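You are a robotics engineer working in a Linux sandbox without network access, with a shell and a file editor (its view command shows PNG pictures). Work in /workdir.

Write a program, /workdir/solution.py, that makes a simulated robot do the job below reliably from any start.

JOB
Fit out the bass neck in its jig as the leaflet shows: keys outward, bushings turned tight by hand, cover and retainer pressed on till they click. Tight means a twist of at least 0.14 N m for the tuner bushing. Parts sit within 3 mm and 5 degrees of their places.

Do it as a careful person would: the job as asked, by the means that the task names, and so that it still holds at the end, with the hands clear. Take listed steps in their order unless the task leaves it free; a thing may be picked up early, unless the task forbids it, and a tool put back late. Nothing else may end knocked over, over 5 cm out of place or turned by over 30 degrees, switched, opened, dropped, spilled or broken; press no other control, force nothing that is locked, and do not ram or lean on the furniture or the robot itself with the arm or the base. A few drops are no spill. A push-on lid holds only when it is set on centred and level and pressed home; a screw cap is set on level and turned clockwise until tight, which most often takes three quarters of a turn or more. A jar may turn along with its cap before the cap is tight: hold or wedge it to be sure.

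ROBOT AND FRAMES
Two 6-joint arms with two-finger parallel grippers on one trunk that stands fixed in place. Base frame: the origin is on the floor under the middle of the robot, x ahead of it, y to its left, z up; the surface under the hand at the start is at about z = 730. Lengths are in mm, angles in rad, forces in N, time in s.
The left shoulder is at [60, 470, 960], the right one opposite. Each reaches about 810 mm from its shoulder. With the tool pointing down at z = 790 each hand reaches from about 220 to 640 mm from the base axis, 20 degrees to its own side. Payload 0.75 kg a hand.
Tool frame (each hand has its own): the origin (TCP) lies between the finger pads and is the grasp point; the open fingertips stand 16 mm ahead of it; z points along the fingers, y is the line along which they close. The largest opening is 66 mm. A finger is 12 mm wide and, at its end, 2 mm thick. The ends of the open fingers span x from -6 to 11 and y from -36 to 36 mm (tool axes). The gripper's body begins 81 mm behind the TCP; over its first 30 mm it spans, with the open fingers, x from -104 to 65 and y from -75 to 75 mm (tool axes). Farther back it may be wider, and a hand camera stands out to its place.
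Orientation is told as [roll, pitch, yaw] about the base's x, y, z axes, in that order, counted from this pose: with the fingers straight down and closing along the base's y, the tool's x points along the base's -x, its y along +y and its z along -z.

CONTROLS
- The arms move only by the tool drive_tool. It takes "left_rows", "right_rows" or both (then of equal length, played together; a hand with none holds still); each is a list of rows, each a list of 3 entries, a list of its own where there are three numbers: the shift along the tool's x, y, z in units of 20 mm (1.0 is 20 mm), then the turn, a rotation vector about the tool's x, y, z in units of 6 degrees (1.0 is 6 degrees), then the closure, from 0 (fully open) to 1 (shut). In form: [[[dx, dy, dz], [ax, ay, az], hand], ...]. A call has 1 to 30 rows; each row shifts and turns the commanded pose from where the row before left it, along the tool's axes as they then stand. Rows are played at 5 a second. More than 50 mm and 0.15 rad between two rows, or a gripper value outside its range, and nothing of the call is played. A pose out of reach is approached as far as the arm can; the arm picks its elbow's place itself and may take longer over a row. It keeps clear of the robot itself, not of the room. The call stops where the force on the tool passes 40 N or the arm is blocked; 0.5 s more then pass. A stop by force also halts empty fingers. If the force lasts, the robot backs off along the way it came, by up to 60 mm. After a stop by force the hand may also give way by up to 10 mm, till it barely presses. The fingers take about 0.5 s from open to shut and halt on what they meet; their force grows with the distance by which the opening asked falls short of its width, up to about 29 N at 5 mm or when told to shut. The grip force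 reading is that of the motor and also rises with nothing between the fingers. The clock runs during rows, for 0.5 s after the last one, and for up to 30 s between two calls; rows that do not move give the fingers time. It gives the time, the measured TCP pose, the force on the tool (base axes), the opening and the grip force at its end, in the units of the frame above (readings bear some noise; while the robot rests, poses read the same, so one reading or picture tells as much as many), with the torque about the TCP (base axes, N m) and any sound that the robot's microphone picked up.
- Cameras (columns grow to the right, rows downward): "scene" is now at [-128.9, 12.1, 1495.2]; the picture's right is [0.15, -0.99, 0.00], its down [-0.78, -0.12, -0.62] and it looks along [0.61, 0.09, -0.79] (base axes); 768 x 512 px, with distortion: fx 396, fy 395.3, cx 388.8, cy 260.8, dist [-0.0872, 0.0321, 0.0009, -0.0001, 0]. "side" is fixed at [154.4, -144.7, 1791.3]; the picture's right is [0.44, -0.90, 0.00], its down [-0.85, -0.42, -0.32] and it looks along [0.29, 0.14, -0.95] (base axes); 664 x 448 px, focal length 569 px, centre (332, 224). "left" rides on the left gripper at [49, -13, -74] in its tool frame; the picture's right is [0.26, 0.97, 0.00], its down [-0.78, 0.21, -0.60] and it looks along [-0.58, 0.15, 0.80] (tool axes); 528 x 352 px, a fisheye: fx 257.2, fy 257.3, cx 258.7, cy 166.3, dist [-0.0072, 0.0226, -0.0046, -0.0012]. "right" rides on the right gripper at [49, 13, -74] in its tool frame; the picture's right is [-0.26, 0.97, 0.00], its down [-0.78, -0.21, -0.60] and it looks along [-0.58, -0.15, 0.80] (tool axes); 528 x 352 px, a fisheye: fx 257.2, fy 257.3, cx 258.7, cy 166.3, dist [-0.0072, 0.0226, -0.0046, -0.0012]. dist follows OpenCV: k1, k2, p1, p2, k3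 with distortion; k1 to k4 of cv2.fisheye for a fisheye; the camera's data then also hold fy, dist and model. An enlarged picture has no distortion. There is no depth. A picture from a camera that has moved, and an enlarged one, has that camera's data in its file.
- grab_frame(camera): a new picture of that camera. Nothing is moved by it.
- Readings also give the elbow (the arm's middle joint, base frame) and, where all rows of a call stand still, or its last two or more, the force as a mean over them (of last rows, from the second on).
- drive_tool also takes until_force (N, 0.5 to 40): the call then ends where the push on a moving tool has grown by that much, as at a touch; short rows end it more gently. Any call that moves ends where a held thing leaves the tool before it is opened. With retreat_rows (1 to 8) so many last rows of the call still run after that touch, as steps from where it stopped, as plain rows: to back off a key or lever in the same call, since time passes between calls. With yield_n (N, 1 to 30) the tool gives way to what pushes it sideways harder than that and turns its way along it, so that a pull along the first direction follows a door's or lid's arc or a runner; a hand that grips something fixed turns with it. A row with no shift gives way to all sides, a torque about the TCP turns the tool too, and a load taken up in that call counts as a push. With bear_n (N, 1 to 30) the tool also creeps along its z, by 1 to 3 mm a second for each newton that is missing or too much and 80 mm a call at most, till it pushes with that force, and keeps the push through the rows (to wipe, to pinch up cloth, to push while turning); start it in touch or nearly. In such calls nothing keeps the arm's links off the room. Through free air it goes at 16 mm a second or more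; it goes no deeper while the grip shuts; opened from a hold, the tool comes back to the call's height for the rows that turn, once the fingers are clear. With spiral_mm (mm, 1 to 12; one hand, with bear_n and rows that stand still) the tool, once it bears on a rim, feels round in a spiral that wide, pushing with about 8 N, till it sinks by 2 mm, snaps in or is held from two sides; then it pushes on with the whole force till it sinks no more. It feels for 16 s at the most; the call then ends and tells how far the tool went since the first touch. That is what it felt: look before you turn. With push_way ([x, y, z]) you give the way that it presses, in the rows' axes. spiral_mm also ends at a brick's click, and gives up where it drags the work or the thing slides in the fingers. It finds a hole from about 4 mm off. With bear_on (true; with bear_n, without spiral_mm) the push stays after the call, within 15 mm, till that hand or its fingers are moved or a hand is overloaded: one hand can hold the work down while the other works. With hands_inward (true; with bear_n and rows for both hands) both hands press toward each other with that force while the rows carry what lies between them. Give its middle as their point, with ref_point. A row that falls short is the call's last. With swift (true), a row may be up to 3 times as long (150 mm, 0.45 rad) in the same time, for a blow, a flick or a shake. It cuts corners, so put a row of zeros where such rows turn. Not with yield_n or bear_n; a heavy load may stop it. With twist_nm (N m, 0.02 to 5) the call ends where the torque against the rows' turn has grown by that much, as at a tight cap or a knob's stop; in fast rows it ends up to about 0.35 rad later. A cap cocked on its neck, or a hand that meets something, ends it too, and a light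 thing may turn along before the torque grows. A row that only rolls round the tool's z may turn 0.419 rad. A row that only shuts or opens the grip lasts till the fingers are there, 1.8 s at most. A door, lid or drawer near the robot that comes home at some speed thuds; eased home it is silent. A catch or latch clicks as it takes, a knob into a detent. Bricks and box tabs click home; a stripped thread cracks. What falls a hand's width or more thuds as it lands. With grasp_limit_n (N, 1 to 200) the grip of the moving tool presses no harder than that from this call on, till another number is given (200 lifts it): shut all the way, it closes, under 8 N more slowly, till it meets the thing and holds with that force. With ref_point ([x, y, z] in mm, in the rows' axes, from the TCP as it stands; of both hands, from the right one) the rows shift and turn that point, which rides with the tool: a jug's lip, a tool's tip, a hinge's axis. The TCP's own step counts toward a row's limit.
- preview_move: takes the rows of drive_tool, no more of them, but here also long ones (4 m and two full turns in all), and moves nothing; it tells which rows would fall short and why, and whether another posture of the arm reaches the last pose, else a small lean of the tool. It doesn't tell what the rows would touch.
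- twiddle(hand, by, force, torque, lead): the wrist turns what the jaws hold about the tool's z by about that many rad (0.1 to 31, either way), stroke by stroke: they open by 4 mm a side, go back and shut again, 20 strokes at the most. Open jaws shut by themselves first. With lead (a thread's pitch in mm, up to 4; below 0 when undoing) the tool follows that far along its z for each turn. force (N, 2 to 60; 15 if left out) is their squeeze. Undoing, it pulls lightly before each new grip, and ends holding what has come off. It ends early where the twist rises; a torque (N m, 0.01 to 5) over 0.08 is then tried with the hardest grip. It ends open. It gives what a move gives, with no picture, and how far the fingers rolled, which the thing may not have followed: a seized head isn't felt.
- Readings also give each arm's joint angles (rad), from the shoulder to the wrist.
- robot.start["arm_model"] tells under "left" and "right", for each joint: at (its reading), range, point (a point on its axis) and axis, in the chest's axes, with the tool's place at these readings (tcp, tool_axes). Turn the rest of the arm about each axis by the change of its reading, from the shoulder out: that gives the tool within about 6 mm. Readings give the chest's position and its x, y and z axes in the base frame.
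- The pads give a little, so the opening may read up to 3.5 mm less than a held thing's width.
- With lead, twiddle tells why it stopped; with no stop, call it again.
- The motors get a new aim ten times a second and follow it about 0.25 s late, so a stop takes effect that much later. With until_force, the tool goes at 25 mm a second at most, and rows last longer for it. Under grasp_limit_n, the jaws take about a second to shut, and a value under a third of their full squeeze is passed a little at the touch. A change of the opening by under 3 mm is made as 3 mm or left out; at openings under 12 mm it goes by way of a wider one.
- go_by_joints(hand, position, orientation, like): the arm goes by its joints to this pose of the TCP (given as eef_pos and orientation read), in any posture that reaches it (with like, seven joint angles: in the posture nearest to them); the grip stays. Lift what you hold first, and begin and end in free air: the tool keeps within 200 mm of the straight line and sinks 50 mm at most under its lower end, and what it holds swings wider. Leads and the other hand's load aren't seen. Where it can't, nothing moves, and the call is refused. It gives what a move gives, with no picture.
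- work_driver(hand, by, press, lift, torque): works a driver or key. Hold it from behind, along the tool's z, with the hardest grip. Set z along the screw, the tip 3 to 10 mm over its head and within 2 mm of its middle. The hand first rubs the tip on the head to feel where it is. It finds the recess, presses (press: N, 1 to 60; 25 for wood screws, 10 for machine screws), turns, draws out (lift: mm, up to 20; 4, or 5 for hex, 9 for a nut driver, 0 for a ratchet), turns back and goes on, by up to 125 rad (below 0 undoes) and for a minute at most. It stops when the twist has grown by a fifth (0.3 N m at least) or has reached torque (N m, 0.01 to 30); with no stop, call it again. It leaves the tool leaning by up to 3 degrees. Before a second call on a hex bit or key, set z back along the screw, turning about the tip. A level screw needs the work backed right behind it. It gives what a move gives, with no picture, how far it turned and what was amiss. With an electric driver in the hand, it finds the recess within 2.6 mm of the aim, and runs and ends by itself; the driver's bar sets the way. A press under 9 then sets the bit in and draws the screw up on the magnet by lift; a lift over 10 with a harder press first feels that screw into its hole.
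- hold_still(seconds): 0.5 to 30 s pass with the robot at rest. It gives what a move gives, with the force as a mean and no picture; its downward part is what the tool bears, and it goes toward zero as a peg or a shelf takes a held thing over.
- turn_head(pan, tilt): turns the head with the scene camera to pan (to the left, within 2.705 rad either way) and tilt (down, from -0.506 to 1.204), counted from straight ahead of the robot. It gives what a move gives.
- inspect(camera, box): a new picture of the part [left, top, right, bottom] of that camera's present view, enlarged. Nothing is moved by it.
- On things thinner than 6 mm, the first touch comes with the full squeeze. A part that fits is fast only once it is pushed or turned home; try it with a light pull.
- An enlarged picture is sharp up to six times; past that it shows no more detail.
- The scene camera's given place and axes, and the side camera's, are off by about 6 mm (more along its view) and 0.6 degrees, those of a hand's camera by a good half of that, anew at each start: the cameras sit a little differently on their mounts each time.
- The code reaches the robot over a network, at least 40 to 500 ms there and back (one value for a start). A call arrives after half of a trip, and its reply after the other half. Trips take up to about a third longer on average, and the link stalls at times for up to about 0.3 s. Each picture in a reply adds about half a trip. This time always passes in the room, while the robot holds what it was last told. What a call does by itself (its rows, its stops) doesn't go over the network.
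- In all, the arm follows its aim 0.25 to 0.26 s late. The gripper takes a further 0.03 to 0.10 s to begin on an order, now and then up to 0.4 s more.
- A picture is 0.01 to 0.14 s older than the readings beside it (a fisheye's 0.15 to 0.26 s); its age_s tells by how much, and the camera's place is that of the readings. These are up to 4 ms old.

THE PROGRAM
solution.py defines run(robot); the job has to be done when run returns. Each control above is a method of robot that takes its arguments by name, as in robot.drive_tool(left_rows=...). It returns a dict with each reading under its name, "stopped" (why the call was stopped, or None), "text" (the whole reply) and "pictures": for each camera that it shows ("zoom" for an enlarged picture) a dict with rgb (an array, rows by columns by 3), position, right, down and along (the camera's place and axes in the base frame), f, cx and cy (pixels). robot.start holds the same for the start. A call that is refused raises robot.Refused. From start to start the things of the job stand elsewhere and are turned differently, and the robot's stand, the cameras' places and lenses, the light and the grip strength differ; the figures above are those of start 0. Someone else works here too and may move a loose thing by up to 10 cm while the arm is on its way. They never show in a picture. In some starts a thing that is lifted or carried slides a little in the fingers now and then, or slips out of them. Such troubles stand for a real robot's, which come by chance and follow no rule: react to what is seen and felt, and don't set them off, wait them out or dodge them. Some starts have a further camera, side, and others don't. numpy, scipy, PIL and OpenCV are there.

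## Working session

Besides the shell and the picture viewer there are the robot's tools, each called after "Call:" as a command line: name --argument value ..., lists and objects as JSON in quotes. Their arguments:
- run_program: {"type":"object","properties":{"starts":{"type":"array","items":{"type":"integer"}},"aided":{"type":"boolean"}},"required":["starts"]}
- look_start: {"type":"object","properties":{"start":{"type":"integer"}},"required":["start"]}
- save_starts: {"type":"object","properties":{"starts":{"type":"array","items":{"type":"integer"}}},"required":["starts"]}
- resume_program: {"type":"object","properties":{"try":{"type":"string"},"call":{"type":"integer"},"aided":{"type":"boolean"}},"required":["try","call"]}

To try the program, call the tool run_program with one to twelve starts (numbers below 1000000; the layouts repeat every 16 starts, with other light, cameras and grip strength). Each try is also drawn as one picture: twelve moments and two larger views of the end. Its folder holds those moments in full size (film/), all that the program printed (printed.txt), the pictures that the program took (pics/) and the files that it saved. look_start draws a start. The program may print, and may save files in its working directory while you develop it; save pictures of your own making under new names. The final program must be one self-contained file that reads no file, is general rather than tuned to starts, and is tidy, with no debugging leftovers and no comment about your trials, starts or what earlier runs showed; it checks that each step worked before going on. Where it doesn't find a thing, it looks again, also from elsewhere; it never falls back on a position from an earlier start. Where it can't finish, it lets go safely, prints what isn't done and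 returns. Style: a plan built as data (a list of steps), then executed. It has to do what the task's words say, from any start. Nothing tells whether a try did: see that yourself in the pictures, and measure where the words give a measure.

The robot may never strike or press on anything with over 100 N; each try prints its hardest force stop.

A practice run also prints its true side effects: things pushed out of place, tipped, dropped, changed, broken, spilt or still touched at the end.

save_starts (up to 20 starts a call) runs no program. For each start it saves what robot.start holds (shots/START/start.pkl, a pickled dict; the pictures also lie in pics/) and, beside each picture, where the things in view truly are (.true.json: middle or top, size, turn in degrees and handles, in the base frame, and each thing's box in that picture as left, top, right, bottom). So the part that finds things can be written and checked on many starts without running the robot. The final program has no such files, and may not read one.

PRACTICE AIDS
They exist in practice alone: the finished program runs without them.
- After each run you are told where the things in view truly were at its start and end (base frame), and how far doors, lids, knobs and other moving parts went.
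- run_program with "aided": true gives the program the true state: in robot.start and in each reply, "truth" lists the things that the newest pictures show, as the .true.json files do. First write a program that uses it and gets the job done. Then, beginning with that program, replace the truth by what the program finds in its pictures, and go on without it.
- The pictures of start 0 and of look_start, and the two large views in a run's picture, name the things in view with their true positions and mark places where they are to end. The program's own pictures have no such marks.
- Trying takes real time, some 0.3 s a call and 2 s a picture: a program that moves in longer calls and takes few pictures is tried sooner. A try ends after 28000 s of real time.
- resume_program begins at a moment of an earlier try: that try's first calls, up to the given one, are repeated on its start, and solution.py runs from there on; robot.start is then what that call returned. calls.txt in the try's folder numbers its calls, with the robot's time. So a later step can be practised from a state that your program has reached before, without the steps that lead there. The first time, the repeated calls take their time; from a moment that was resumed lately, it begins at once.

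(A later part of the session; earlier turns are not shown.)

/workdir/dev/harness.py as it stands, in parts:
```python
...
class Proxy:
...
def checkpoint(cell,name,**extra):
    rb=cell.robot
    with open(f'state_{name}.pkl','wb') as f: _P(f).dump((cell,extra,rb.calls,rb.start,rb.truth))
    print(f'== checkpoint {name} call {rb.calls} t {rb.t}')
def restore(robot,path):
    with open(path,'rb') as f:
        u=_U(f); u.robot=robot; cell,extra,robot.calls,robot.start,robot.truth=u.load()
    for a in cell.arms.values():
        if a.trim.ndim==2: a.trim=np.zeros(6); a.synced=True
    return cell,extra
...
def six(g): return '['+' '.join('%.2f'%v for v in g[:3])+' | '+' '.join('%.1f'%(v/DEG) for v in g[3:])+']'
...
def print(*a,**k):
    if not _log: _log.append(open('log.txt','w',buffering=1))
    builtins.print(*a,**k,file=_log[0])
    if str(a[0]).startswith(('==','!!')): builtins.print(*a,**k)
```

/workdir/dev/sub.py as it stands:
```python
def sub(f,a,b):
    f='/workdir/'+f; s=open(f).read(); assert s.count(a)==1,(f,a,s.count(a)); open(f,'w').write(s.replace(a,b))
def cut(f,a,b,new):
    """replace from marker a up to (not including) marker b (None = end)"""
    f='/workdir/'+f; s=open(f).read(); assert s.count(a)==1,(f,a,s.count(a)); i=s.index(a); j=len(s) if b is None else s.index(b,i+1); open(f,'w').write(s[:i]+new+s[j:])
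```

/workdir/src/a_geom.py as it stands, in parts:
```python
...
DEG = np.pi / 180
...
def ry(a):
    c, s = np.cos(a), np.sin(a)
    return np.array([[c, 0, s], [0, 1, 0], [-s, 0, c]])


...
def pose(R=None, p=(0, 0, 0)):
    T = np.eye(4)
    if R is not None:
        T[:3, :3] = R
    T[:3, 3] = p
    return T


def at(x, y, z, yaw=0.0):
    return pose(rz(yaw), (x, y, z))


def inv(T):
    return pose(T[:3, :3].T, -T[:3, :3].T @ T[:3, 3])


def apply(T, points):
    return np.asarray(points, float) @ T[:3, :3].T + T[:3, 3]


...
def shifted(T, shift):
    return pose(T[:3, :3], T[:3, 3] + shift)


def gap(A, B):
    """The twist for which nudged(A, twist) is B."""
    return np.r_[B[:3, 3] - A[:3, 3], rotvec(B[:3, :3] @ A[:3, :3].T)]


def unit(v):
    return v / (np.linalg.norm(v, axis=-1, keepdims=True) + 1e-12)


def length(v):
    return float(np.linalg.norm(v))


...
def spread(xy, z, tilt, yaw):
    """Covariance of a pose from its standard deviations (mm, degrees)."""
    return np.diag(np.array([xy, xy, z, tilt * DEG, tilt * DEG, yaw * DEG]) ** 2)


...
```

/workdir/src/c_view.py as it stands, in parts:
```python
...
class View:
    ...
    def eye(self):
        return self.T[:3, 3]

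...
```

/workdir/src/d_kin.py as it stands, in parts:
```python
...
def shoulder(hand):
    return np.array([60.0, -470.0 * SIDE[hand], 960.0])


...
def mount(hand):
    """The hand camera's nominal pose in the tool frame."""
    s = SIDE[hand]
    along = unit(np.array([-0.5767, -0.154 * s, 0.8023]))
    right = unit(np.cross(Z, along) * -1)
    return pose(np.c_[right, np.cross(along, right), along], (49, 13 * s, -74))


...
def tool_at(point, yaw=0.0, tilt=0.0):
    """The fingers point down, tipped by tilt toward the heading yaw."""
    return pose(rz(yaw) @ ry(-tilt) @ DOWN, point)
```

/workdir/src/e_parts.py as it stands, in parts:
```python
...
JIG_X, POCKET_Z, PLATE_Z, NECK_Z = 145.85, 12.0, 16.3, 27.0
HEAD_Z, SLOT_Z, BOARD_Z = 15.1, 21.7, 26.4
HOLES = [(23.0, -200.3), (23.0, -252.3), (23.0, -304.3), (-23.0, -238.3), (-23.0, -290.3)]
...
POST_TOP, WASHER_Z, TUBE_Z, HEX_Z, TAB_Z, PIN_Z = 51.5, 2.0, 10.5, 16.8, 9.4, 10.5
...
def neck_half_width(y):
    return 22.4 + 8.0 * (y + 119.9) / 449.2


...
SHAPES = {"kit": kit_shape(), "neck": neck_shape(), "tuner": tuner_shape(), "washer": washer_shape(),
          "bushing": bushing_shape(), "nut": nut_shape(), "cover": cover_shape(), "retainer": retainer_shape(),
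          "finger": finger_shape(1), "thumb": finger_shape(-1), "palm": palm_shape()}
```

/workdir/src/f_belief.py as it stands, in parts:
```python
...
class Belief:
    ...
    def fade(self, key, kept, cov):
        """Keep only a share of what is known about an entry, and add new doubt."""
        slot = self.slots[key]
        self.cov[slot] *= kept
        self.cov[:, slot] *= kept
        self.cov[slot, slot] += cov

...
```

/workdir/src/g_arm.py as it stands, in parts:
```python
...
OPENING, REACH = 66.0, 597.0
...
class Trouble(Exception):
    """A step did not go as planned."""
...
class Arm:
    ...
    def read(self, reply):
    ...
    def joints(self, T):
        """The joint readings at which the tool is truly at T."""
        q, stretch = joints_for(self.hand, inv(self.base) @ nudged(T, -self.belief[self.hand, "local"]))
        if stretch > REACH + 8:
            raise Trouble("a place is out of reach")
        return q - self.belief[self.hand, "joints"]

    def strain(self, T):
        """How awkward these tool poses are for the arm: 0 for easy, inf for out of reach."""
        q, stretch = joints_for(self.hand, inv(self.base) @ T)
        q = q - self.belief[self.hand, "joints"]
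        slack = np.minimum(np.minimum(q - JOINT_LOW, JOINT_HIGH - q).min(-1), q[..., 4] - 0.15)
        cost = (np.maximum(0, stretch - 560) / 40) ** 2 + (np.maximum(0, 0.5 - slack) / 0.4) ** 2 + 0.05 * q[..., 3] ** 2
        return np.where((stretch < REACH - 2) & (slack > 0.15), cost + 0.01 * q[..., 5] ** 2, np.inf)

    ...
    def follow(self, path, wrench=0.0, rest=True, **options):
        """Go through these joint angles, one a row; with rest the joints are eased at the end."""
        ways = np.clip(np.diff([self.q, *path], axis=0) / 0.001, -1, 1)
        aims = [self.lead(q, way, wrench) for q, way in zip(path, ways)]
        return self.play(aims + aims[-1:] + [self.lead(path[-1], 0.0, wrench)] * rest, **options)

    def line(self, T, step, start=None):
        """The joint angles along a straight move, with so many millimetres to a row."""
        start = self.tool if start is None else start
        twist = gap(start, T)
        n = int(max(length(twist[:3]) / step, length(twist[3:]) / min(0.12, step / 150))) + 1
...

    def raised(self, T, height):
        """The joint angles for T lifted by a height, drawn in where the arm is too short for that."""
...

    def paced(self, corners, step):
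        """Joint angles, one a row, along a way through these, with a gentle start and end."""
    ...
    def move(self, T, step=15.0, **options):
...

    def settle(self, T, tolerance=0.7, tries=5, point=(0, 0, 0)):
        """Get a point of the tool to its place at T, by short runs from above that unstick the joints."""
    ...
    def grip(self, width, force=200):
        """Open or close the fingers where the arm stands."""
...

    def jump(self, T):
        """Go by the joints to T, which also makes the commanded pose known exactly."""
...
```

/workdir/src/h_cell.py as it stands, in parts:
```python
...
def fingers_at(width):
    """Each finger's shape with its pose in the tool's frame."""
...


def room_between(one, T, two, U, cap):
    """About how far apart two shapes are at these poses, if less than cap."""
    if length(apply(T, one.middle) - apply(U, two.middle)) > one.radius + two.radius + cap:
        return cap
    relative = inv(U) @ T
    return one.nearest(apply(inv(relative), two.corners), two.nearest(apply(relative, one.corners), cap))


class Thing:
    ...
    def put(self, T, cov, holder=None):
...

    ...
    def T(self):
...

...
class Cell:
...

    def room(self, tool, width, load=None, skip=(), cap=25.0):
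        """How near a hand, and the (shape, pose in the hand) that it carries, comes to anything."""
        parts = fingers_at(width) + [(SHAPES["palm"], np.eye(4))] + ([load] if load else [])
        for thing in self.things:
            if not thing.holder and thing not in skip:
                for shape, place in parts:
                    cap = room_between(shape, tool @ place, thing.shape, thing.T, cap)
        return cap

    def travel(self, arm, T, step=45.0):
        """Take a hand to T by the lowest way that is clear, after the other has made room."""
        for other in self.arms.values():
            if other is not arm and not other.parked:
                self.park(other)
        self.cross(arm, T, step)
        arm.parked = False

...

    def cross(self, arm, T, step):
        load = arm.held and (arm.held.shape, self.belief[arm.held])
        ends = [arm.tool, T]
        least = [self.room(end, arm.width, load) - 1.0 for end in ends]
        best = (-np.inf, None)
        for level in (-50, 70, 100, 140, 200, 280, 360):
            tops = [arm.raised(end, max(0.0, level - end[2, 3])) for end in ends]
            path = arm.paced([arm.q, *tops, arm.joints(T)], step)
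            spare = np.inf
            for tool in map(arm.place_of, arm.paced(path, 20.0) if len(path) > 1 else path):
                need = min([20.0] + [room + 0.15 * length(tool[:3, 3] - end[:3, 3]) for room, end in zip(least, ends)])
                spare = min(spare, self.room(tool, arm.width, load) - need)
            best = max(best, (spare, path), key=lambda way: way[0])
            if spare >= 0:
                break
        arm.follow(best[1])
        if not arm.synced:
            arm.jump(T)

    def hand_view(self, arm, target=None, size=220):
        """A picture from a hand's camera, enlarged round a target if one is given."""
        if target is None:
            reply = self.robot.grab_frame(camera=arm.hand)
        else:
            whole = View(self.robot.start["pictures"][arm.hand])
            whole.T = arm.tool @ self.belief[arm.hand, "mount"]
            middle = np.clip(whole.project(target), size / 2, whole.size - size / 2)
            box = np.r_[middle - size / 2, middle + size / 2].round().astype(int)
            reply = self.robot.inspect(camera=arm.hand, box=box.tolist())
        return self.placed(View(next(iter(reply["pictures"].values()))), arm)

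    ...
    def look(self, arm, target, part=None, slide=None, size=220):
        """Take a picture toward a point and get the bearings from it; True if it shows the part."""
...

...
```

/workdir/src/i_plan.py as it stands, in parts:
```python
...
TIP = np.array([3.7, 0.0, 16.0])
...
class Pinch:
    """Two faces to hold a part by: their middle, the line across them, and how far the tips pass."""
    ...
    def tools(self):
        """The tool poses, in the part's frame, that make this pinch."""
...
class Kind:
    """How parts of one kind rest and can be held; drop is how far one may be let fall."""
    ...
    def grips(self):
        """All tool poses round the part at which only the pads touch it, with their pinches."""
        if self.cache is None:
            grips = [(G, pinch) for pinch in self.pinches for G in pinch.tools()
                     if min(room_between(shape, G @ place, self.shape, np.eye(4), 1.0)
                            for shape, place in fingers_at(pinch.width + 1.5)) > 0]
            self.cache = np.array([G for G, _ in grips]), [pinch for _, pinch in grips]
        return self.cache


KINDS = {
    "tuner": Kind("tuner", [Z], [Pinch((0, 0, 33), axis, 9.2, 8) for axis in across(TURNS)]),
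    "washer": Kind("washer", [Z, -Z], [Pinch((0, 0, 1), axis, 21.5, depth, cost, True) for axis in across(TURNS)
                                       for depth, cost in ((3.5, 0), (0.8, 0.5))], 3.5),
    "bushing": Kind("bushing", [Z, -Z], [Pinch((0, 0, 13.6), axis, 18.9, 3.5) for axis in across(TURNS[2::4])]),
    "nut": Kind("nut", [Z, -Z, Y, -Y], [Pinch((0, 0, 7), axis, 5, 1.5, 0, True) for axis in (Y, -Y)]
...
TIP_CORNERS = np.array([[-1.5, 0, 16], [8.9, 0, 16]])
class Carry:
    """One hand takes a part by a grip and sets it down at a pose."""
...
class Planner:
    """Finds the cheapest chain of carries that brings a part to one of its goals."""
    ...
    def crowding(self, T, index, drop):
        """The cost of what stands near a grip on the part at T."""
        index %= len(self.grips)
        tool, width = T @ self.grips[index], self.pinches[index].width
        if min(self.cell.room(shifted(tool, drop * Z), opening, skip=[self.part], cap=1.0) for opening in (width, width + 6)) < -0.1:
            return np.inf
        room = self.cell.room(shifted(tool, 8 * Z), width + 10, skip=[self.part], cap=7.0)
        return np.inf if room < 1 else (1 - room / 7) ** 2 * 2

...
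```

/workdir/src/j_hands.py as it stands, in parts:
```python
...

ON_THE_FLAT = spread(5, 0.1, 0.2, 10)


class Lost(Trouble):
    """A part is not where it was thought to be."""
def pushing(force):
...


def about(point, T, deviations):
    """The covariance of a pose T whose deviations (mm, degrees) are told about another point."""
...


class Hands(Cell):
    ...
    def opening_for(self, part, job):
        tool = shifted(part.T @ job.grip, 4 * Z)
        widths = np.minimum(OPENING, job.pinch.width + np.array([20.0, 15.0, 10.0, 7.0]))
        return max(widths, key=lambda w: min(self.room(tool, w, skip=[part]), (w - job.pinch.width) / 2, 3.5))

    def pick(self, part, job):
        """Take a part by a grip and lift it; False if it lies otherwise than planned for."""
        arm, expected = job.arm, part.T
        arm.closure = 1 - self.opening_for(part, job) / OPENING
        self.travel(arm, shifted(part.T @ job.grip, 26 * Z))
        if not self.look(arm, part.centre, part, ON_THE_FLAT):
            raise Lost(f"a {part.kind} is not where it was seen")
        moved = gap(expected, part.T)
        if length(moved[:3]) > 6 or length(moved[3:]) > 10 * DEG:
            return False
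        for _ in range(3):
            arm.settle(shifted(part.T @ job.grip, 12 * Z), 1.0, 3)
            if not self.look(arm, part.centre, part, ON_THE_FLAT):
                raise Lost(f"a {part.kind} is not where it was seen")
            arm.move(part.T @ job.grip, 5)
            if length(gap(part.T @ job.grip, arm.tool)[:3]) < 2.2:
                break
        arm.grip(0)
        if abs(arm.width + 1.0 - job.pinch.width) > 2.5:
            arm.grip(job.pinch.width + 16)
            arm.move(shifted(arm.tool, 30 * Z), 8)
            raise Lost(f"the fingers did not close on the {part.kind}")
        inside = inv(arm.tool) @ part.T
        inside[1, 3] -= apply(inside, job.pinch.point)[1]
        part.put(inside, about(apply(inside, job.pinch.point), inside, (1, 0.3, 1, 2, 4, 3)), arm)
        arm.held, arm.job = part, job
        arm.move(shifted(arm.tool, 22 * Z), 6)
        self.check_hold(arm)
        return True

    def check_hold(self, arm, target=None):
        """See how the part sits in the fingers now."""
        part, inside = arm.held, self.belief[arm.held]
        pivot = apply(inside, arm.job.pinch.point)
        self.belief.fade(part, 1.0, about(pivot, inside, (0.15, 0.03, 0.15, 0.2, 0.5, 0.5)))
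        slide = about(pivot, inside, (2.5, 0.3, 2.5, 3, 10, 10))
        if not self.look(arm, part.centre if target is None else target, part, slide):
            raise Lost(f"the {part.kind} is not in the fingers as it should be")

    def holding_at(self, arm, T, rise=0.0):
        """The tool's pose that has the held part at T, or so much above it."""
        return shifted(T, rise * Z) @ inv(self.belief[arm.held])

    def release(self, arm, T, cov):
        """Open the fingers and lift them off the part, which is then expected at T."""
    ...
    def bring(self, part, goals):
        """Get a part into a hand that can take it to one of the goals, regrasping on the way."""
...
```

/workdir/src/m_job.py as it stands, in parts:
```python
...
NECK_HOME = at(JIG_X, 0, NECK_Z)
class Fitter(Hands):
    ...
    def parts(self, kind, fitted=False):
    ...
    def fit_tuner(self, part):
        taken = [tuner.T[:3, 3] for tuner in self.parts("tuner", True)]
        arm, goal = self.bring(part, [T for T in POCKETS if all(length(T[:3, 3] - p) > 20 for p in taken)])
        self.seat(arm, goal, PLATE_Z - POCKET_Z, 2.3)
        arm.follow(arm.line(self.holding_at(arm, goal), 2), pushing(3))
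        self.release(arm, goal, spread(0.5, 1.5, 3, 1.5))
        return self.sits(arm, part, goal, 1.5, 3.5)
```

View /workdir/runs/022_start5/film.png

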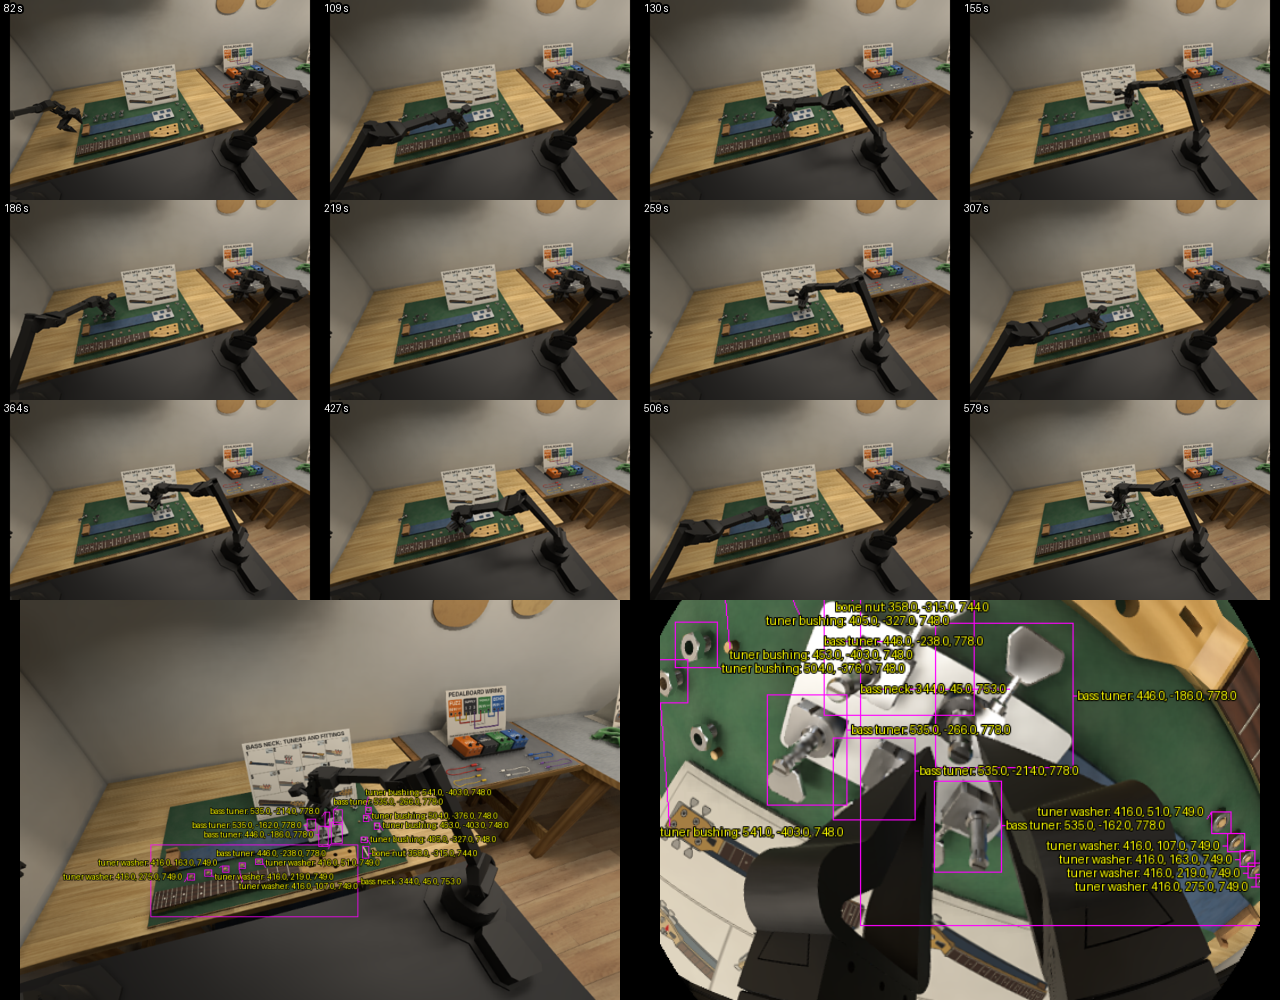

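```bash
cd /workdir; python - <<'E'
exec(open('/workdir/dev/sub.py').read())
sub('src/h_cell.py','''        best = (-np.inf, None)
''','''        rises = [next((h for h in range(0, 60, 8) if self.room(shifted(end, h * Z), arm.width, load) > 14), 60) for end in ends]
        near = length(gap(*ends) * (1, 1, 0, 100, 100, 100)) < 8
        best = (-np.inf, None)
''')
sub('src/h_cell.py','''max(0.0, level - end[2, 3])) for end in ends]''','''max(rise * (not near), level - end[2, 3])) for end, rise in zip(ends, rises)]''')
E
cat > dev/e7.py <<'E'
def run(robot):
    cell,_=restore(Proxy(robot),'/workdir/runs/022_start5/state_tuners.pkl')
    neck=cell.parts('neck')[0]; a=cell.arms['left']; b=cell.arms['right']
    for y in (20,50,80,-10):
        pinch=Pinch((0,y,18),X,2*neck_half_width(y),12); R=tool_at((0,0,0),-np.pi/2,10*DEG)[:3,:3]
        G=pose(R,pinch.point-R@(TIP-12*Z)); job=Carry(a,G,pinch,None,True)
        a.closure=0; cell.travel(a,shifted(neck.T@G,35*Z)); cell.look(a,apply(neck.T,pinch.point),neck,spread(3,.1,.1,.5),300)
        a.settle(shifted(neck.T@G,26*Z),1,3); a.move(neck.T@G,5); a.grip(0); T0=neck.T.copy()
        H=inv(a.tool)@neck.T; neck.put(H,about(apply(H,pinch.point),H,(1,.5,1,3,4,1.5)),a); a.held=neck; a.job=job
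        a.load=np.r_[0,0,5,0,0,0]; a.move(shifted(a.tool,35*Z),4)
        r=cell.robot.hold_still(seconds=2); a.read(r); print('==',y,'F',a.force,'M',a.moment,'w',a.width)
        for k in range(2):
            cell.belief.fade(neck,1,about(apply(H,pinch.point),H,(.5,.2,.5,1,2,.5)))
            cell.look(a,apply(neck.T,pinch.point+(0,60,8)),neck,about(apply(H,pinch.point),H,(2,.5,2,5,8,2)),340); print('== hangs',six(gap(T0,neck.T)),[t for t in cell.robot.truth if 'neck' in t['name']][0]['foot_top_z'])
            a.read(cell.robot.hold_still(seconds=10))
        a.move(T0@inv(H),4); cell.release(a,T0,spread(2,.1,.1,1))
E
dev/mk dev/common.py dev/e7.py
```

```text
(no output)
```

Call:
resume_program --try "022_start5" --call 246

```text
start 5: the program ran to its end; ended at 793 s after 62 calls; force stops 0; side effects: none; picture: runs/023_start5/film.png
truly, at the start (base frame, mm): bass neck middle [344.0, 45.0, 753.0], turned -90.0 degrees; bass tuner middle [626.0, 381.0, 766.0], turned 45.0 degrees; tuner washer middle [416.0, 275.0, 749.0], turned -90.0 degrees; bass tuner middle [590.0, 278.0, 766.0], turned -90.0 degrees; tuner washer middle [416.0, 219.0, 749.0], turned -90.0 degrees; bass tuner middle [590.0, 216.0, 766.0], turned -90.0 degrees; tuner washer middle [416.0, 163.0, 749.0], turned -90.0 degrees; bass tuner middle [590.0, 154.0, 766.0], turned -90.0 degrees; tuner washer middle [416.0, 107.0, 749.0], turned -90.0 degrees; bass tuner middle [590.0, 92.0, 766.0], turned -90.0 degrees; tuner washer middle [416.0, 51.0, 749.0], turned -90.0 degrees; bone nut middle [358.0, -315.0, 744.0], turned 92.0 degrees; tuner bushing middle [405.0, -327.0, 748.0], turned -4.0 degrees; tuner bushing middle [453.0, -403.0, 748.0], turned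 -90.0 degrees; tuner bushing middle [504.0, -376.0, 748.0], turned 120.0 degrees; tuner bushing middle [541.0, -403.0, 748.0], turned -90.0 degrees
truly, at the end (base frame, mm): bass neck middle [347.0, 39.0, 753.0], turned -90.0 degrees; bass tuner middle [446.0, -186.0, 778.0], turned 90.0 degrees; tuner washer middle [416.0, 275.0, 749.0], turned -90.0 degrees; bass tuner middle [446.0, -238.0, 778.0], turned 90.0 degrees; tuner washer middle [416.0, 219.0, 749.0], turned -90.0 degrees; bass tuner middle [535.0, -162.0, 778.0], turned -90.0 degrees; tuner washer middle [416.0, 163.0, 749.0], turned -90.0 degrees; bass tuner middle [535.0, -214.0, 778.0], turned -90.0 degrees; tuner washer middle [416.0, 107.0, 749.0], turned -90.0 degrees; bass tuner middle [535.0, -266.0, 778.0], turned -90.0 degrees; tuner washer middle [416.0, 51.0, 749.0], turned -90.0 degrees; bone nut middle [358.0, -315.0, 744.0], turned 92.0 degrees; tuner bushing middle [405.0, -327.0, 748.0], turned -4.0 degrees; tuner bushing middle [453.0, -403.0, 748.0], turned -90.0 degrees; tuner bushing middle [504.0, -376.0, 748.0], turned 120.0 degrees; tuner bushing middle [541.0, -403.0, 748.0], turned -90.0 degrees
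== 20 F [ 0.07 -0.19 -8.02] M [-0.09 -0.12 -0.02] w 49.8
== hangs [-0.01 0.26 29.39 | 0.0 0.6 -0.2] [740.0, 766.0]
== hangs [0.46 -0.93 32.10 | -0.2 0.4 -0.2] [740.0, 766.0]
== 50 F [ 0.75 -0.84 -7.37] M [ 0.   -0.05  0.04] w 50.8
== hangs [-0.58 1.43 26.75 | 4.6 0.2 0.0] [740.0, 766.0]
== hangs [-0.27 0.85 28.29 | 4.9 0.1 0.1] [740.0, 766.0]
== 80 F [ 0.93 -0.66 -6.86] M [-0.01 -0.01 -0.01] w 51.8
== hangs [-0.85 1.86 26.45 | 4.5 0.4 0.0] [740.0, 766.0]
== hangs [-0.61 1.40 27.56 | 4.6 0.2 -0.0] [740.0, 766.0]
== -10 F [ 3.09 -4.23 -7.37] M [-0.09 -0.02 -0.01] w 48.8
== hangs [-2.07 -0.75 29.42 | -5.0 0.6 -0.1] [740.0, 766.0]
== hangs [-1.73 -0.66 31.15 | -5.3 0.5 -0.1] [740.0, 766.0]
```

```bash
cd /workdir
python - <<'E'
exec(open('/workdir/dev/sub.py').read())
sub('src/i_plan.py','''KINDS = {
''','''KINDS = {
    "neck": Kind("neck", [], [Pinch((0, NECK_BALANCE, 17), side * ry(roll * DEG) @ X, 50.8, 8, abs(roll) / 5)
                              for side in (1, -1) for roll in (0, 4, 8, -4, -8)]),
''')
sub('src/i_plan.py','fingers_at(pinch.width + 1.5)','fingers_at(pinch.width + 1.5 + 30 * abs(pinch.axis[2]))')
sub('src/i_plan.py','''            grips = [(G, pinch) for pinch in self.pinches for G in pinch.tools()
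                     if min(room_between(shape, G @ place, self.shape, np.eye(4), 1.0)
                            for shape, place in fingers_at(pinch.width + 1.5 + 30 * abs(pinch.axis[2]))) > 0]''','''            grips = [(G, pinch) for pinch in self.pinches for G in pinch.tools()
                     if all(room_between(shape, G @ place, self.shape, np.eye(4), 1.0) > 0
                            for shape, place in hand_at(pinch.width + 1.5 + 30 * abs(pinch.axis[2])))]''')
sub('src/h_cell.py','''def room_between(''','''def hand_at(width):
    return fingers_at(width) + [(SHAPES["palm"], np.eye(4))]


def room_between(''')
cut('src/h_cell.py','    def room(self','    def travel','''    def room(self, tool, width, own=None, carried=False, cap=25.0):
        """How near a hand comes to anything but its own part, which it may be carrying."""
        movers = hand_at(width) + ([(own.shape, self.belief[own])] if carried else [])
        for thing in self.things:
            if thing is not own:
                T = thing.T
                for shape, place in movers:
                    cap = room_between(shape, tool @ place, thing.shape, T, cap)
        return cap

''')
cut('src/h_cell.py','    def cross(','    def hand_view','''    def cross(self, arm, T, step=45.0):
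        def room(tool):
            return self.room(tool, arm.width, arm.held, bool(arm.held))

        ends = [arm.tool, T]
        least = [room(end) - 1.0 for end in ends]
        rises = [next((h for h in range(0, 60, 8) if room(shifted(end, h * Z)) > 14), 60) for end in ends]
        near = length(gap(*ends) * (1, 1, 0, 100, 100, 100)) < 8
        best = (-np.inf, None)
        for level in (-50, 70, 100, 140, 200, 280, 360):
            tops = [arm.raised(end, max(rise * (not near), level - end[2, 3])) for end, rise in zip(ends, rises)]
            corners = [arm.q, *tops, arm.joints(T)]
            spare = np.inf
            for tool in map(arm.place_of, arm.paced(corners, 20.0)):
                need = min([20.0] + [start + 0.15 * length(tool[:3, 3] - end[:3, 3]) for start, end in zip(least, ends)])
                spare = min(spare, room(tool) - need)
            best = max(best, (spare, corners), key=lambda way: way[0])
            if spare >= 0:
                break
        arm.follow(arm.paced(best[1], step))
        if not arm.synced:
            arm.jump(T)

    def vantage(self, arm, target, distance=60.0):
        """A clear pose from which a hand's camera looks down on a point."""
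        out = target - apply(arm.base, shoulder(arm.hand))
        poses = np.array([tool_at(target, np.arctan2(out[1], out[0]) + swing * DEG, tilt * DEG) @ at(20, 0, -far)
                          for swing in range(-90, 91, 30) for tilt in range(-20, 51, 10) for far in (distance, distance + 40)])
        eyes = (poses @ mount(arm.hand))[:, :3, 3] - target
        costs = arm.strain(poses) + 6 * (1 - unit(eyes)[:, 2]) + np.linalg.norm(eyes, axis=1) / 40
        for k in np.argsort(costs)[:np.isfinite(costs).sum()]:
            if self.room(poses[k], arm.width) > 18:
                return poses[k]
        return None

''')
sub('src/e_parts.py','HEAD_Z, SLOT_Z, BOARD_Z = 15.1, 21.7, 26.4','HEAD_Z, SLOT_Z, BOARD_Z, NECK_BALANCE = 15.1, 21.7, 26.4, 22.0')
s=open('/workdir/src/j_hands.py').read(); s=s.replace('skip=[part]','part'); open('/workdir/src/j_hands.py','w').write(s)
s=open('/workdir/src/i_plan.py').read(); s=s.replace('skip=[self.part]','self.part'); open('/workdir/src/i_plan.py','w').write(s)
cut('src/j_hands.py','        arm, expected = job.arm, part.T','        arm.grip(0)','''        arm, expected = job.arm, part.T
        opening = self.opening_for(part, job)
        arm.closure = 1 - opening / OPENING
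        over = apply(part.T, part.shape.corners)[:, 2].max() - apply(part.T @ job.grip, TIP_CORNERS)[:, 2].min() + 3
        self.travel(arm, shifted(part.T @ job.grip, max(over + 4, 24) * Z))
        for attempt in range(4):
            if not self.look(arm, apply(part.T, job.pinch.point), part, ON_THE_FLAT):
                raise Lost(f"a {part.kind} is not where it was seen")
            moved = gap(expected, part.T)
            if length(moved[:3]) > 6 or length(moved[3:]) > 10 * DEG:
                return False
            arm.settle(shifted(part.T @ job.grip, (10 if opening > job.pinch.width + 18 else max(over, 8)) * Z), 1.0, 3)
            if attempt == 0:
                self.look(arm, apply(part.T, job.pinch.point), part, ON_THE_FLAT)
            arm.move(part.T @ job.grip, 5)
            if length(gap(part.T @ job.grip, arm.tool)[:3]) < 2.2:
                break
            arm.move(shifted(arm.tool, 14 * Z), 7)
''')
sub('src/j_hands.py','''        arm.held, arm.job = part, job
''','''        arm.held, arm.job, arm.load = part, job, -pushing(NECK_WEIGHT * (part.kind == "neck"))
''')
sub('src/j_hands.py','ON_THE_FLAT = spread(5, 0.1, 0.2, 10)','ON_THE_FLAT = spread(5, 0.1, 0.2, 10)\nNECK_WEIGHT = 7.0')
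E
cat >> src/m_job.py <<'E'

    def fit_neck(self, neck):
        """One hand holds the neck where it balances; the other's camera watches the holes meet the posts."""
        head, rim = np.array([0, -255.0, 0]), POCKET_Z + POST_TOP - NECK_Z
        arm, goal = self.bring(neck, [NECK_HOME])
        watcher = next(other for other in self.arms.values() if other is not arm)

        def watch():
            self.check_hold(arm, apply(neck.T, head + HEAD_Z * Z), watcher, 340)
            return apply(neck.T, head) - apply(goal, head)

        arm.move(self.holding_at(arm, pose(goal[:3, :3], neck.T[:3, 3] * (1, 1, 0)), NECK_Z + rim + 16), 8)
        self.check_hold(arm, size=340)
        arm.follow(arm.paced([arm.q, *arm.line(self.holding_at(arm, goal, rim + 16), 30)], 12))
        self.cross(watcher, self.vantage(watcher, apply(goal, head + (rim + HEAD_Z) * Z), 70))
        watcher.parked = False
        for attempt in range(4):
            watch()
            arm.settle(self.holding_at(arm, goal, rim + 6), 1.0, 3, apply(self.belief[neck], head))
            if length(watch()[:2]) < 1.8:
                arm.move(self.holding_at(arm, goal, rim - 12), 3)
                if watch()[2] < rim - 5:
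                    break
                arm.move(shifted(arm.tool, 24 * Z), 4)
        else:
            raise Trouble("the neck does not go over the posts")
        arm.move(self.holding_at(arm, goal, 6), 3)
        print('==', watch())
        arm.load = np.zeros(6)
        arm.move(self.holding_at(arm, goal), 2)
        print('==', watch(), six(gap(goal, neck.T)))
        self.release(arm, goal, about(apply(goal, head), goal, (0.7, 0.7, 2, 0.4, 0.5, 0.1)))
        self.look(watcher, apply(goal, head + HEAD_Z * Z), neck, size=340)
        print('==', apply(neck.T, head) - apply(goal, head), six(gap(goal, neck.T)))
E
python - <<'E'
exec(open('/workdir/dev/sub.py').read())
cut('src/j_hands.py','    def check_hold(','    def holding_at','''    def check_hold(self, arm, target=None, watcher=None, size=220):
        """See how the part sits in the fingers now."""
        part, inside = arm.held, self.belief[arm.held]
        pivot = apply(inside, arm.job.pinch.point)
        self.belief.fade(part, 1.0, about(pivot, inside, (0.15, 0.03, 0.15, 0.2, 0.5, 0.5)))
        slide = about(pivot, inside, (2.5, 0.3, 2.5, 3, 10, 10) if part.kind != "neck" else (3, 0.3, 2, 1.5, 3, 1))
        if not self.look(watcher or arm, apply(arm.tool, pivot) if target is None else target, part, slide, size):
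            raise Lost(f"the {part.kind} is not in the fingers as it should be")

''')
E
cat > dev/e8.py <<'E'
def run(robot):
    cell,_=restore(Proxy(robot),'/workdir/runs/022_start5/state_tuners.pkl')
    neck=cell.parts('neck')[0]; a=cell.arms['left']; b=cell.arms['right']
    G,P=KINDS['neck'].grips
    ok=[k for k in range(len(G)) if abs(abs(P[k].axis[2])-np.sin(8*DEG))<.01 and G[k][0,2]>0 and -.6<G[k][1,2]<-.45 and G[k][2,2]<0]; print('==',[G[k][:3,:3].T for k in ok])
    KINDS['neck'].cache=G[ok],[P[k] for k in ok]
    cell.fit_neck(neck); neck.fitted=True
    checkpoint(cell,'neck')
E
dev/mk dev/common.py dev/e8.py
```

```text
(no output)
```

Call:
resume_program --try "022_start5" --call 246

```text
start 5: the program crashed; ended at 579 s after 0 calls; force stops 0; side effects: none; picture: runs/024_start5/film.png
truly, at the start (base frame, mm): bass neck middle [344.0, 45.0, 753.0], turned -90.0 degrees; bass tuner middle [626.0, 381.0, 766.0], turned 45.0 degrees; tuner washer middle [416.0, 275.0, 749.0], turned -90.0 degrees; bass tuner middle [590.0, 278.0, 766.0], turned -90.0 degrees; tuner washer middle [416.0, 219.0, 749.0], turned -90.0 degrees; bass tuner middle [590.0, 216.0, 766.0], turned -90.0 degrees; tuner washer middle [416.0, 163.0, 749.0], turned -90.0 degrees; bass tuner middle [590.0, 154.0, 766.0], turned -90.0 degrees; tuner washer middle [416.0, 107.0, 749.0], turned -90.0 degrees; bass tuner middle [590.0, 92.0, 766.0], turned -90.0 degrees; tuner washer middle [416.0, 51.0, 749.0], turned -90.0 degrees; bone nut middle [358.0, -315.0, 744.0], turned 92.0 degrees; tuner bushing middle [405.0, -327.0, 748.0], turned -4.0 degrees; tuner bushing middle [453.0, -403.0, 748.0], turned -90.0 degrees; tuner bushing middle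 [504.0, -376.0, 748.0], turned 120.0 degrees; tuner bushing middle [541.0, -403.0, 748.0], turned -90.0 degrees
truly, at the end (base frame, mm): bass neck middle [344.0, 45.0, 753.0], turned -90.0 degrees; bass tuner middle [446.0, -186.0, 778.0], turned 90.0 degrees; tuner washer middle [416.0, 275.0, 749.0], turned -90.0 degrees; bass tuner middle [446.0, -238.0, 778.0], turned 90.0 degrees; tuner washer middle [416.0, 219.0, 749.0], turned -90.0 degrees; bass tuner middle [535.0, -162.0, 778.0], turned -90.0 degrees; tuner washer middle [416.0, 163.0, 749.0], turned -90.0 degrees; bass tuner middle [535.0, -214.0, 778.0], turned -90.0 degrees; tuner washer middle [416.0, 107.0, 749.0], turned -90.0 degrees; bass tuner middle [535.0, -266.0, 778.0], turned -90.0 degrees; tuner washer middle [416.0, 51.0, 749.0], turned -90.0 degrees; bone nut middle [358.0, -315.0, 744.0], turned 92.0 degrees; tuner bushing middle [405.0, -327.0, 748.0], turned -4.0 degrees; tuner bushing middle [453.0, -403.0, 748.0], turned -90.0 degrees; tuner bushing middle [504.0, -376.0, 748.0], turned 120.0 degrees; tuner bushing middle [541.0, -403.0, 748.0], turned -90.0 degrees
== [array([[ 0.08,  0.82, -0.57],
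       [ 0.99,  0.  ,  0.14],
       [ 0.11, -0.57, -0.81]]), array([[ 0.07,  0.87, -0.5 ],
       [ 0.99,  0.  ,  0.14],
       [ 0.12, -0.5 , -0.86]]), array([[-0.07, -0.87,  0.5 ],
       [-0.99,  0.  , -0.14],
       [ 0.12, -0.5 , -0.86]])]
Traceback (most recent call last):
  File "solution.py", line 1524, in run
    cell.fit_neck(neck); neck.fitted=True
    ~~~~~~~~~~~~~^^^^^^
  File "solution.py", line 1366, in fit_neck
    arm, goal = self.bring(neck, [NECK_HOME])
                ~~~~~~~~~~^^^^^^^^^^^^^^^^^^^
  File "solution.py", line 1303, in bring
    job = Planner(self, part).plan(goals)
  File "solution.py", line 1460, in g
    pre=show(s,None,True,*a,**k); r=f(s,*a,**k); show(s,(r,pre),False,*a,**k); return r
                                    ~^^^^^^^^^^
  File "solution.py", line 1169, in plan
    raise Trouble(f"no way is seen to carry the {part.kind}")
<run_path>.Trouble: no way is seen to carry the neck
```

```bash
cd /workdir; cat > dev/off.py <<'E'
exec(open('/workdir/dev/lib.py').read()); exec(open('/workdir/dev/harness.py').read())
print=builtins.print
class R: start=dict(t=0); Refused=None
def state(p): return restore(Proxy(R()),glob.glob('/workdir/runs/'+p)[0])
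E
cat > /tmp/p.py <<'E'
exec(open('/workdir/dev/off.py').read())
cell,_=state('022*/state_tuners.pkl'); neck=cell.parts('neck')[0]
t=time.time(); p=Planner(cell,neck); print(time.time()-t,len(p.grips))
c0=p.costs(neck.T,-10); c1=p.costs(NECK_HOME,-10)
for k in np.flatnonzero(np.isfinite(c0+c1)):
    G=p.grips[k%len(p.grips)]
    if G[1,2]<-.4: print(k,G[:3,2],G[2,0].round(2),c0[k].round(1),c1[k].round(1),p.crowding(neck.T,k,0),p.crowding(NECK_HOME,k,0))
E
python /tmp/p.py
```

```text
1.1959819793701172 270
21 [ 0.   -0.64 -0.77] -0.64 2.5 2.1 0.0 0.0
22 [ 0.   -0.57 -0.82] -0.57 2.3 1.9 0.0 0.0
23 [ 0.   -0.5  -0.87] -0.5 2.0 1.7 0.0 0.0
24 [ 0.   -0.42 -0.91] -0.42 1.7 1.5 0.0 0.0
49 [-0.06 -0.57 -0.82] -0.57 2.9 2.7 0.0 0.0
50 [-0.06 -0.5  -0.86] -0.5 2.6 2.5 0.0 0.0
51 [-0.06 -0.42 -0.9 ] -0.42 2.4 2.4 0.0 0.0
75 [-0.11 -0.57 -0.81] -0.57 3.6 3.6 0.0 0.0
76 [-0.12 -0.5  -0.86] -0.5 3.3 3.4 0.0 0.0
77 [-0.13 -0.42 -0.9 ] -0.42 3.1 3.3 0.0 0.0
102 [ 0.06 -0.57 -0.82] -0.57 3.4 2.7 0.0 0.0
103 [ 0.06 -0.5  -0.86] -0.5 3.2 2.4 0.0 0.0
104 [ 0.06 -0.42 -0.9 ] -0.42 2.8 2.3 0.0 0.0
140 [ 0.   -0.42 -0.91] 0.42 1.8 1.5 0.0 0.0
141 [ 0.   -0.5  -0.87] 0.5 2.1 1.7 0.0 0.0
169 [-0.06 -0.42 -0.9 ] 0.42 2.4 2.4 0.0 0.0
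170 [-0.06 -0.5  -0.86] 0.5 2.6 2.5 0.0 0.0
196 [-0.13 -0.42 -0.9 ] 0.42 3.1 3.3 0.0 0.0
197 [-0.12 -0.5  -0.86] 0.5 3.3 3.4 0.0 0.0
222 [ 0.06 -0.42 -0.9 ] 0.42 2.9 2.3 0.0 0.0
223 [ 0.06 -0.5  -0.86] 0.5 3.2 2.5 0.0 0.0
```

```bash
cd /workdir; sed -i 's/-.6<G\[k\]\[1,2\]<-.45/-.45<G[k][1,2]<-.3/; s/; print(.==.,\[G.*$//' dev/e8.py; dev/mk dev/common.py dev/e8.py
```

```text
(no output)
```

Call:
resume_program --try "022_start5" --call 246

```text
start 5: the program ran to its end; ended at 660 s after 39 calls; force stops 0; side effects: none; picture: runs/025_start5/film.png
truly, at the start (base frame, mm): bass neck middle [344.0, 45.0, 753.0], turned -90.0 degrees; bass tuner middle [626.0, 381.0, 766.0], turned 45.0 degrees; tuner washer middle [416.0, 275.0, 749.0], turned -90.0 degrees; bass tuner middle [590.0, 278.0, 766.0], turned -90.0 degrees; tuner washer middle [416.0, 219.0, 749.0], turned -90.0 degrees; bass tuner middle [590.0, 216.0, 766.0], turned -90.0 degrees; tuner washer middle [416.0, 163.0, 749.0], turned -90.0 degrees; bass tuner middle [590.0, 154.0, 766.0], turned -90.0 degrees; tuner washer middle [416.0, 107.0, 749.0], turned -90.0 degrees; bass tuner middle [590.0, 92.0, 766.0], turned -90.0 degrees; tuner washer middle [416.0, 51.0, 749.0], turned -90.0 degrees; bone nut middle [358.0, -315.0, 744.0], turned 92.0 degrees; tuner bushing middle [405.0, -327.0, 748.0], turned -4.0 degrees; tuner bushing middle [453.0, -403.0, 748.0], turned -90.0 degrees; tuner bushing middle [504.0, -376.0, 748.0], turned 120.0 degrees; tuner bushing middle [541.0, -403.0, 748.0], turned -90.0 degrees
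truly, at the end (base frame, mm): bass neck middle [490.0, 47.0, 783.0], turned -90.0 degrees; bass tuner middle [446.0, -186.0, 778.0], turned 90.0 degrees; tuner washer middle [416.0, 275.0, 749.0], turned -90.0 degrees; bass tuner middle [446.0, -238.0, 778.0], turned 90.0 degrees; tuner washer middle [416.0, 219.0, 749.0], turned -90.0 degrees; bass tuner middle [535.0, -162.0, 778.0], turned -90.0 degrees; tuner washer middle [416.0, 163.0, 749.0], turned -90.0 degrees; bass tuner middle [535.0, -214.0, 778.0], turned -90.0 degrees; tuner washer middle [416.0, 107.0, 749.0], turned -90.0 degrees; bass tuner middle [535.0, -266.0, 778.0], turned -90.0 degrees; tuner washer middle [416.0, 51.0, 749.0], turned -90.0 degrees; bone nut middle [358.0, -315.0, 744.0], turned 92.0 degrees; tuner bushing middle [405.0, -327.0, 748.0], turned -4.0 degrees; tuner bushing middle [453.0, -403.0, 748.0], turned -90.0 degrees; tuner bushing middle [504.0, -376.0, 748.0], turned 120.0 degrees; tuner bushing middle [541.0, -403.0, 748.0], turned -90.0 degrees
== [ 0.31 -1.12  9.36]
== [-0.7   0.51  2.91] [0.08 0.49 0.47 | -0.5 0.1 -0.2]
== [-0.65  0.42  2.57] [-0.09 0.41 0.27 | -0.5 0.0 -0.1]
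== checkpoint neck call 285 t 659.1
```

```bash
cd /workdir; cut -c1-170 runs/025_start5/log.txt; dev/ov 025 240 290 5 380
```

```text
[246] t=579.0 plan neck left n=1 from [-0. -0.  0.] to [146.   0.  27.] tilt 21 21 w=50.8 d=8 cpu 0.0
  [250] look l neck:0.86/1397
  [253] settle 3x [-0.71 -0.65  0.87]
  [254] look l neck:0.86/1372
  [255] move [ 0.26 -0.13  1.09] F [-1.   1.4 -1.2]
  [256] grip 0 -> 50.5 30.3
  [257] move [ 0.25 -0.98 -1.05] F [-0.6  0.5 -7.9]
  [258] look l kit:0.83/279 neck:0.84/1499 d[-0.33 0.49 0.58 | 0.2 -0.1 -0.1]
  [259] move [-0.47  0.15 -1.66] F [-1.4  1.3 -9. ]
  [260] look l kit:0.74/234 neck:0.83/1174
  [263] look r neck:0.84/1178
  [266] settle 3x [ 0.69 -1.16  3.16]
  [267] look r neck:0.80/1138 d[-0.13 -0.65 -0.54 | 0.1 -0.1 -0.2]
  [268] look r neck:0.80/1145 d[0.35 -1.41 0.19 | -0.5 0.0 0.5]
  [271] settle 3x [-1.05 -0.36  0.91]
  [272] look r neck:0.82/1116 d[-0.37 0.83 -0.60 | -0.1 -0.2 -0.8]
  [273] look r neck:0.83/1106
  [275] settle 2x [ 0.79  0.67 -0.15]
  [276] look r neck:0.81/1104
  [277] move [ 0.23 -0.71  2.63] F [-2.6  2.  -4.6]
  [278] look r kit:0.81/124 neck:0.82/1096
  [279] move [ 0.71 -1.29  2.35] F [ 1.9 -1.2 -5.8]
  [280] look r kit:0.77/236 neck:0.84/1113
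== [ 0.31 -1.12  9.36]
  [281] move [0.03 0.87 0.54] F [0.4 1.4 5.8]
  [282] look r kit:0.68/372 neck:0.83/1051
== [-0.7   0.51  2.91] [0.08 0.49 0.47 | -0.5 0.1 -0.2]
  [283] grip 60 -> 59.5 0.0
  [284] move [-3.34  1.93 -7.99] F [0.3 1.5 0. ]
  [285] look r kit:0.69/376 neck:0.84/1048
== [-0.65  0.42  2.57] [-0.09 0.41 0.27 | -0.5 0.0 -0.1]
== checkpoint neck call 285 t 659.1
[250, 254, 258, 260, 263, 267, 268, 272, 273, 276, 278, 280, 282, 285]
```

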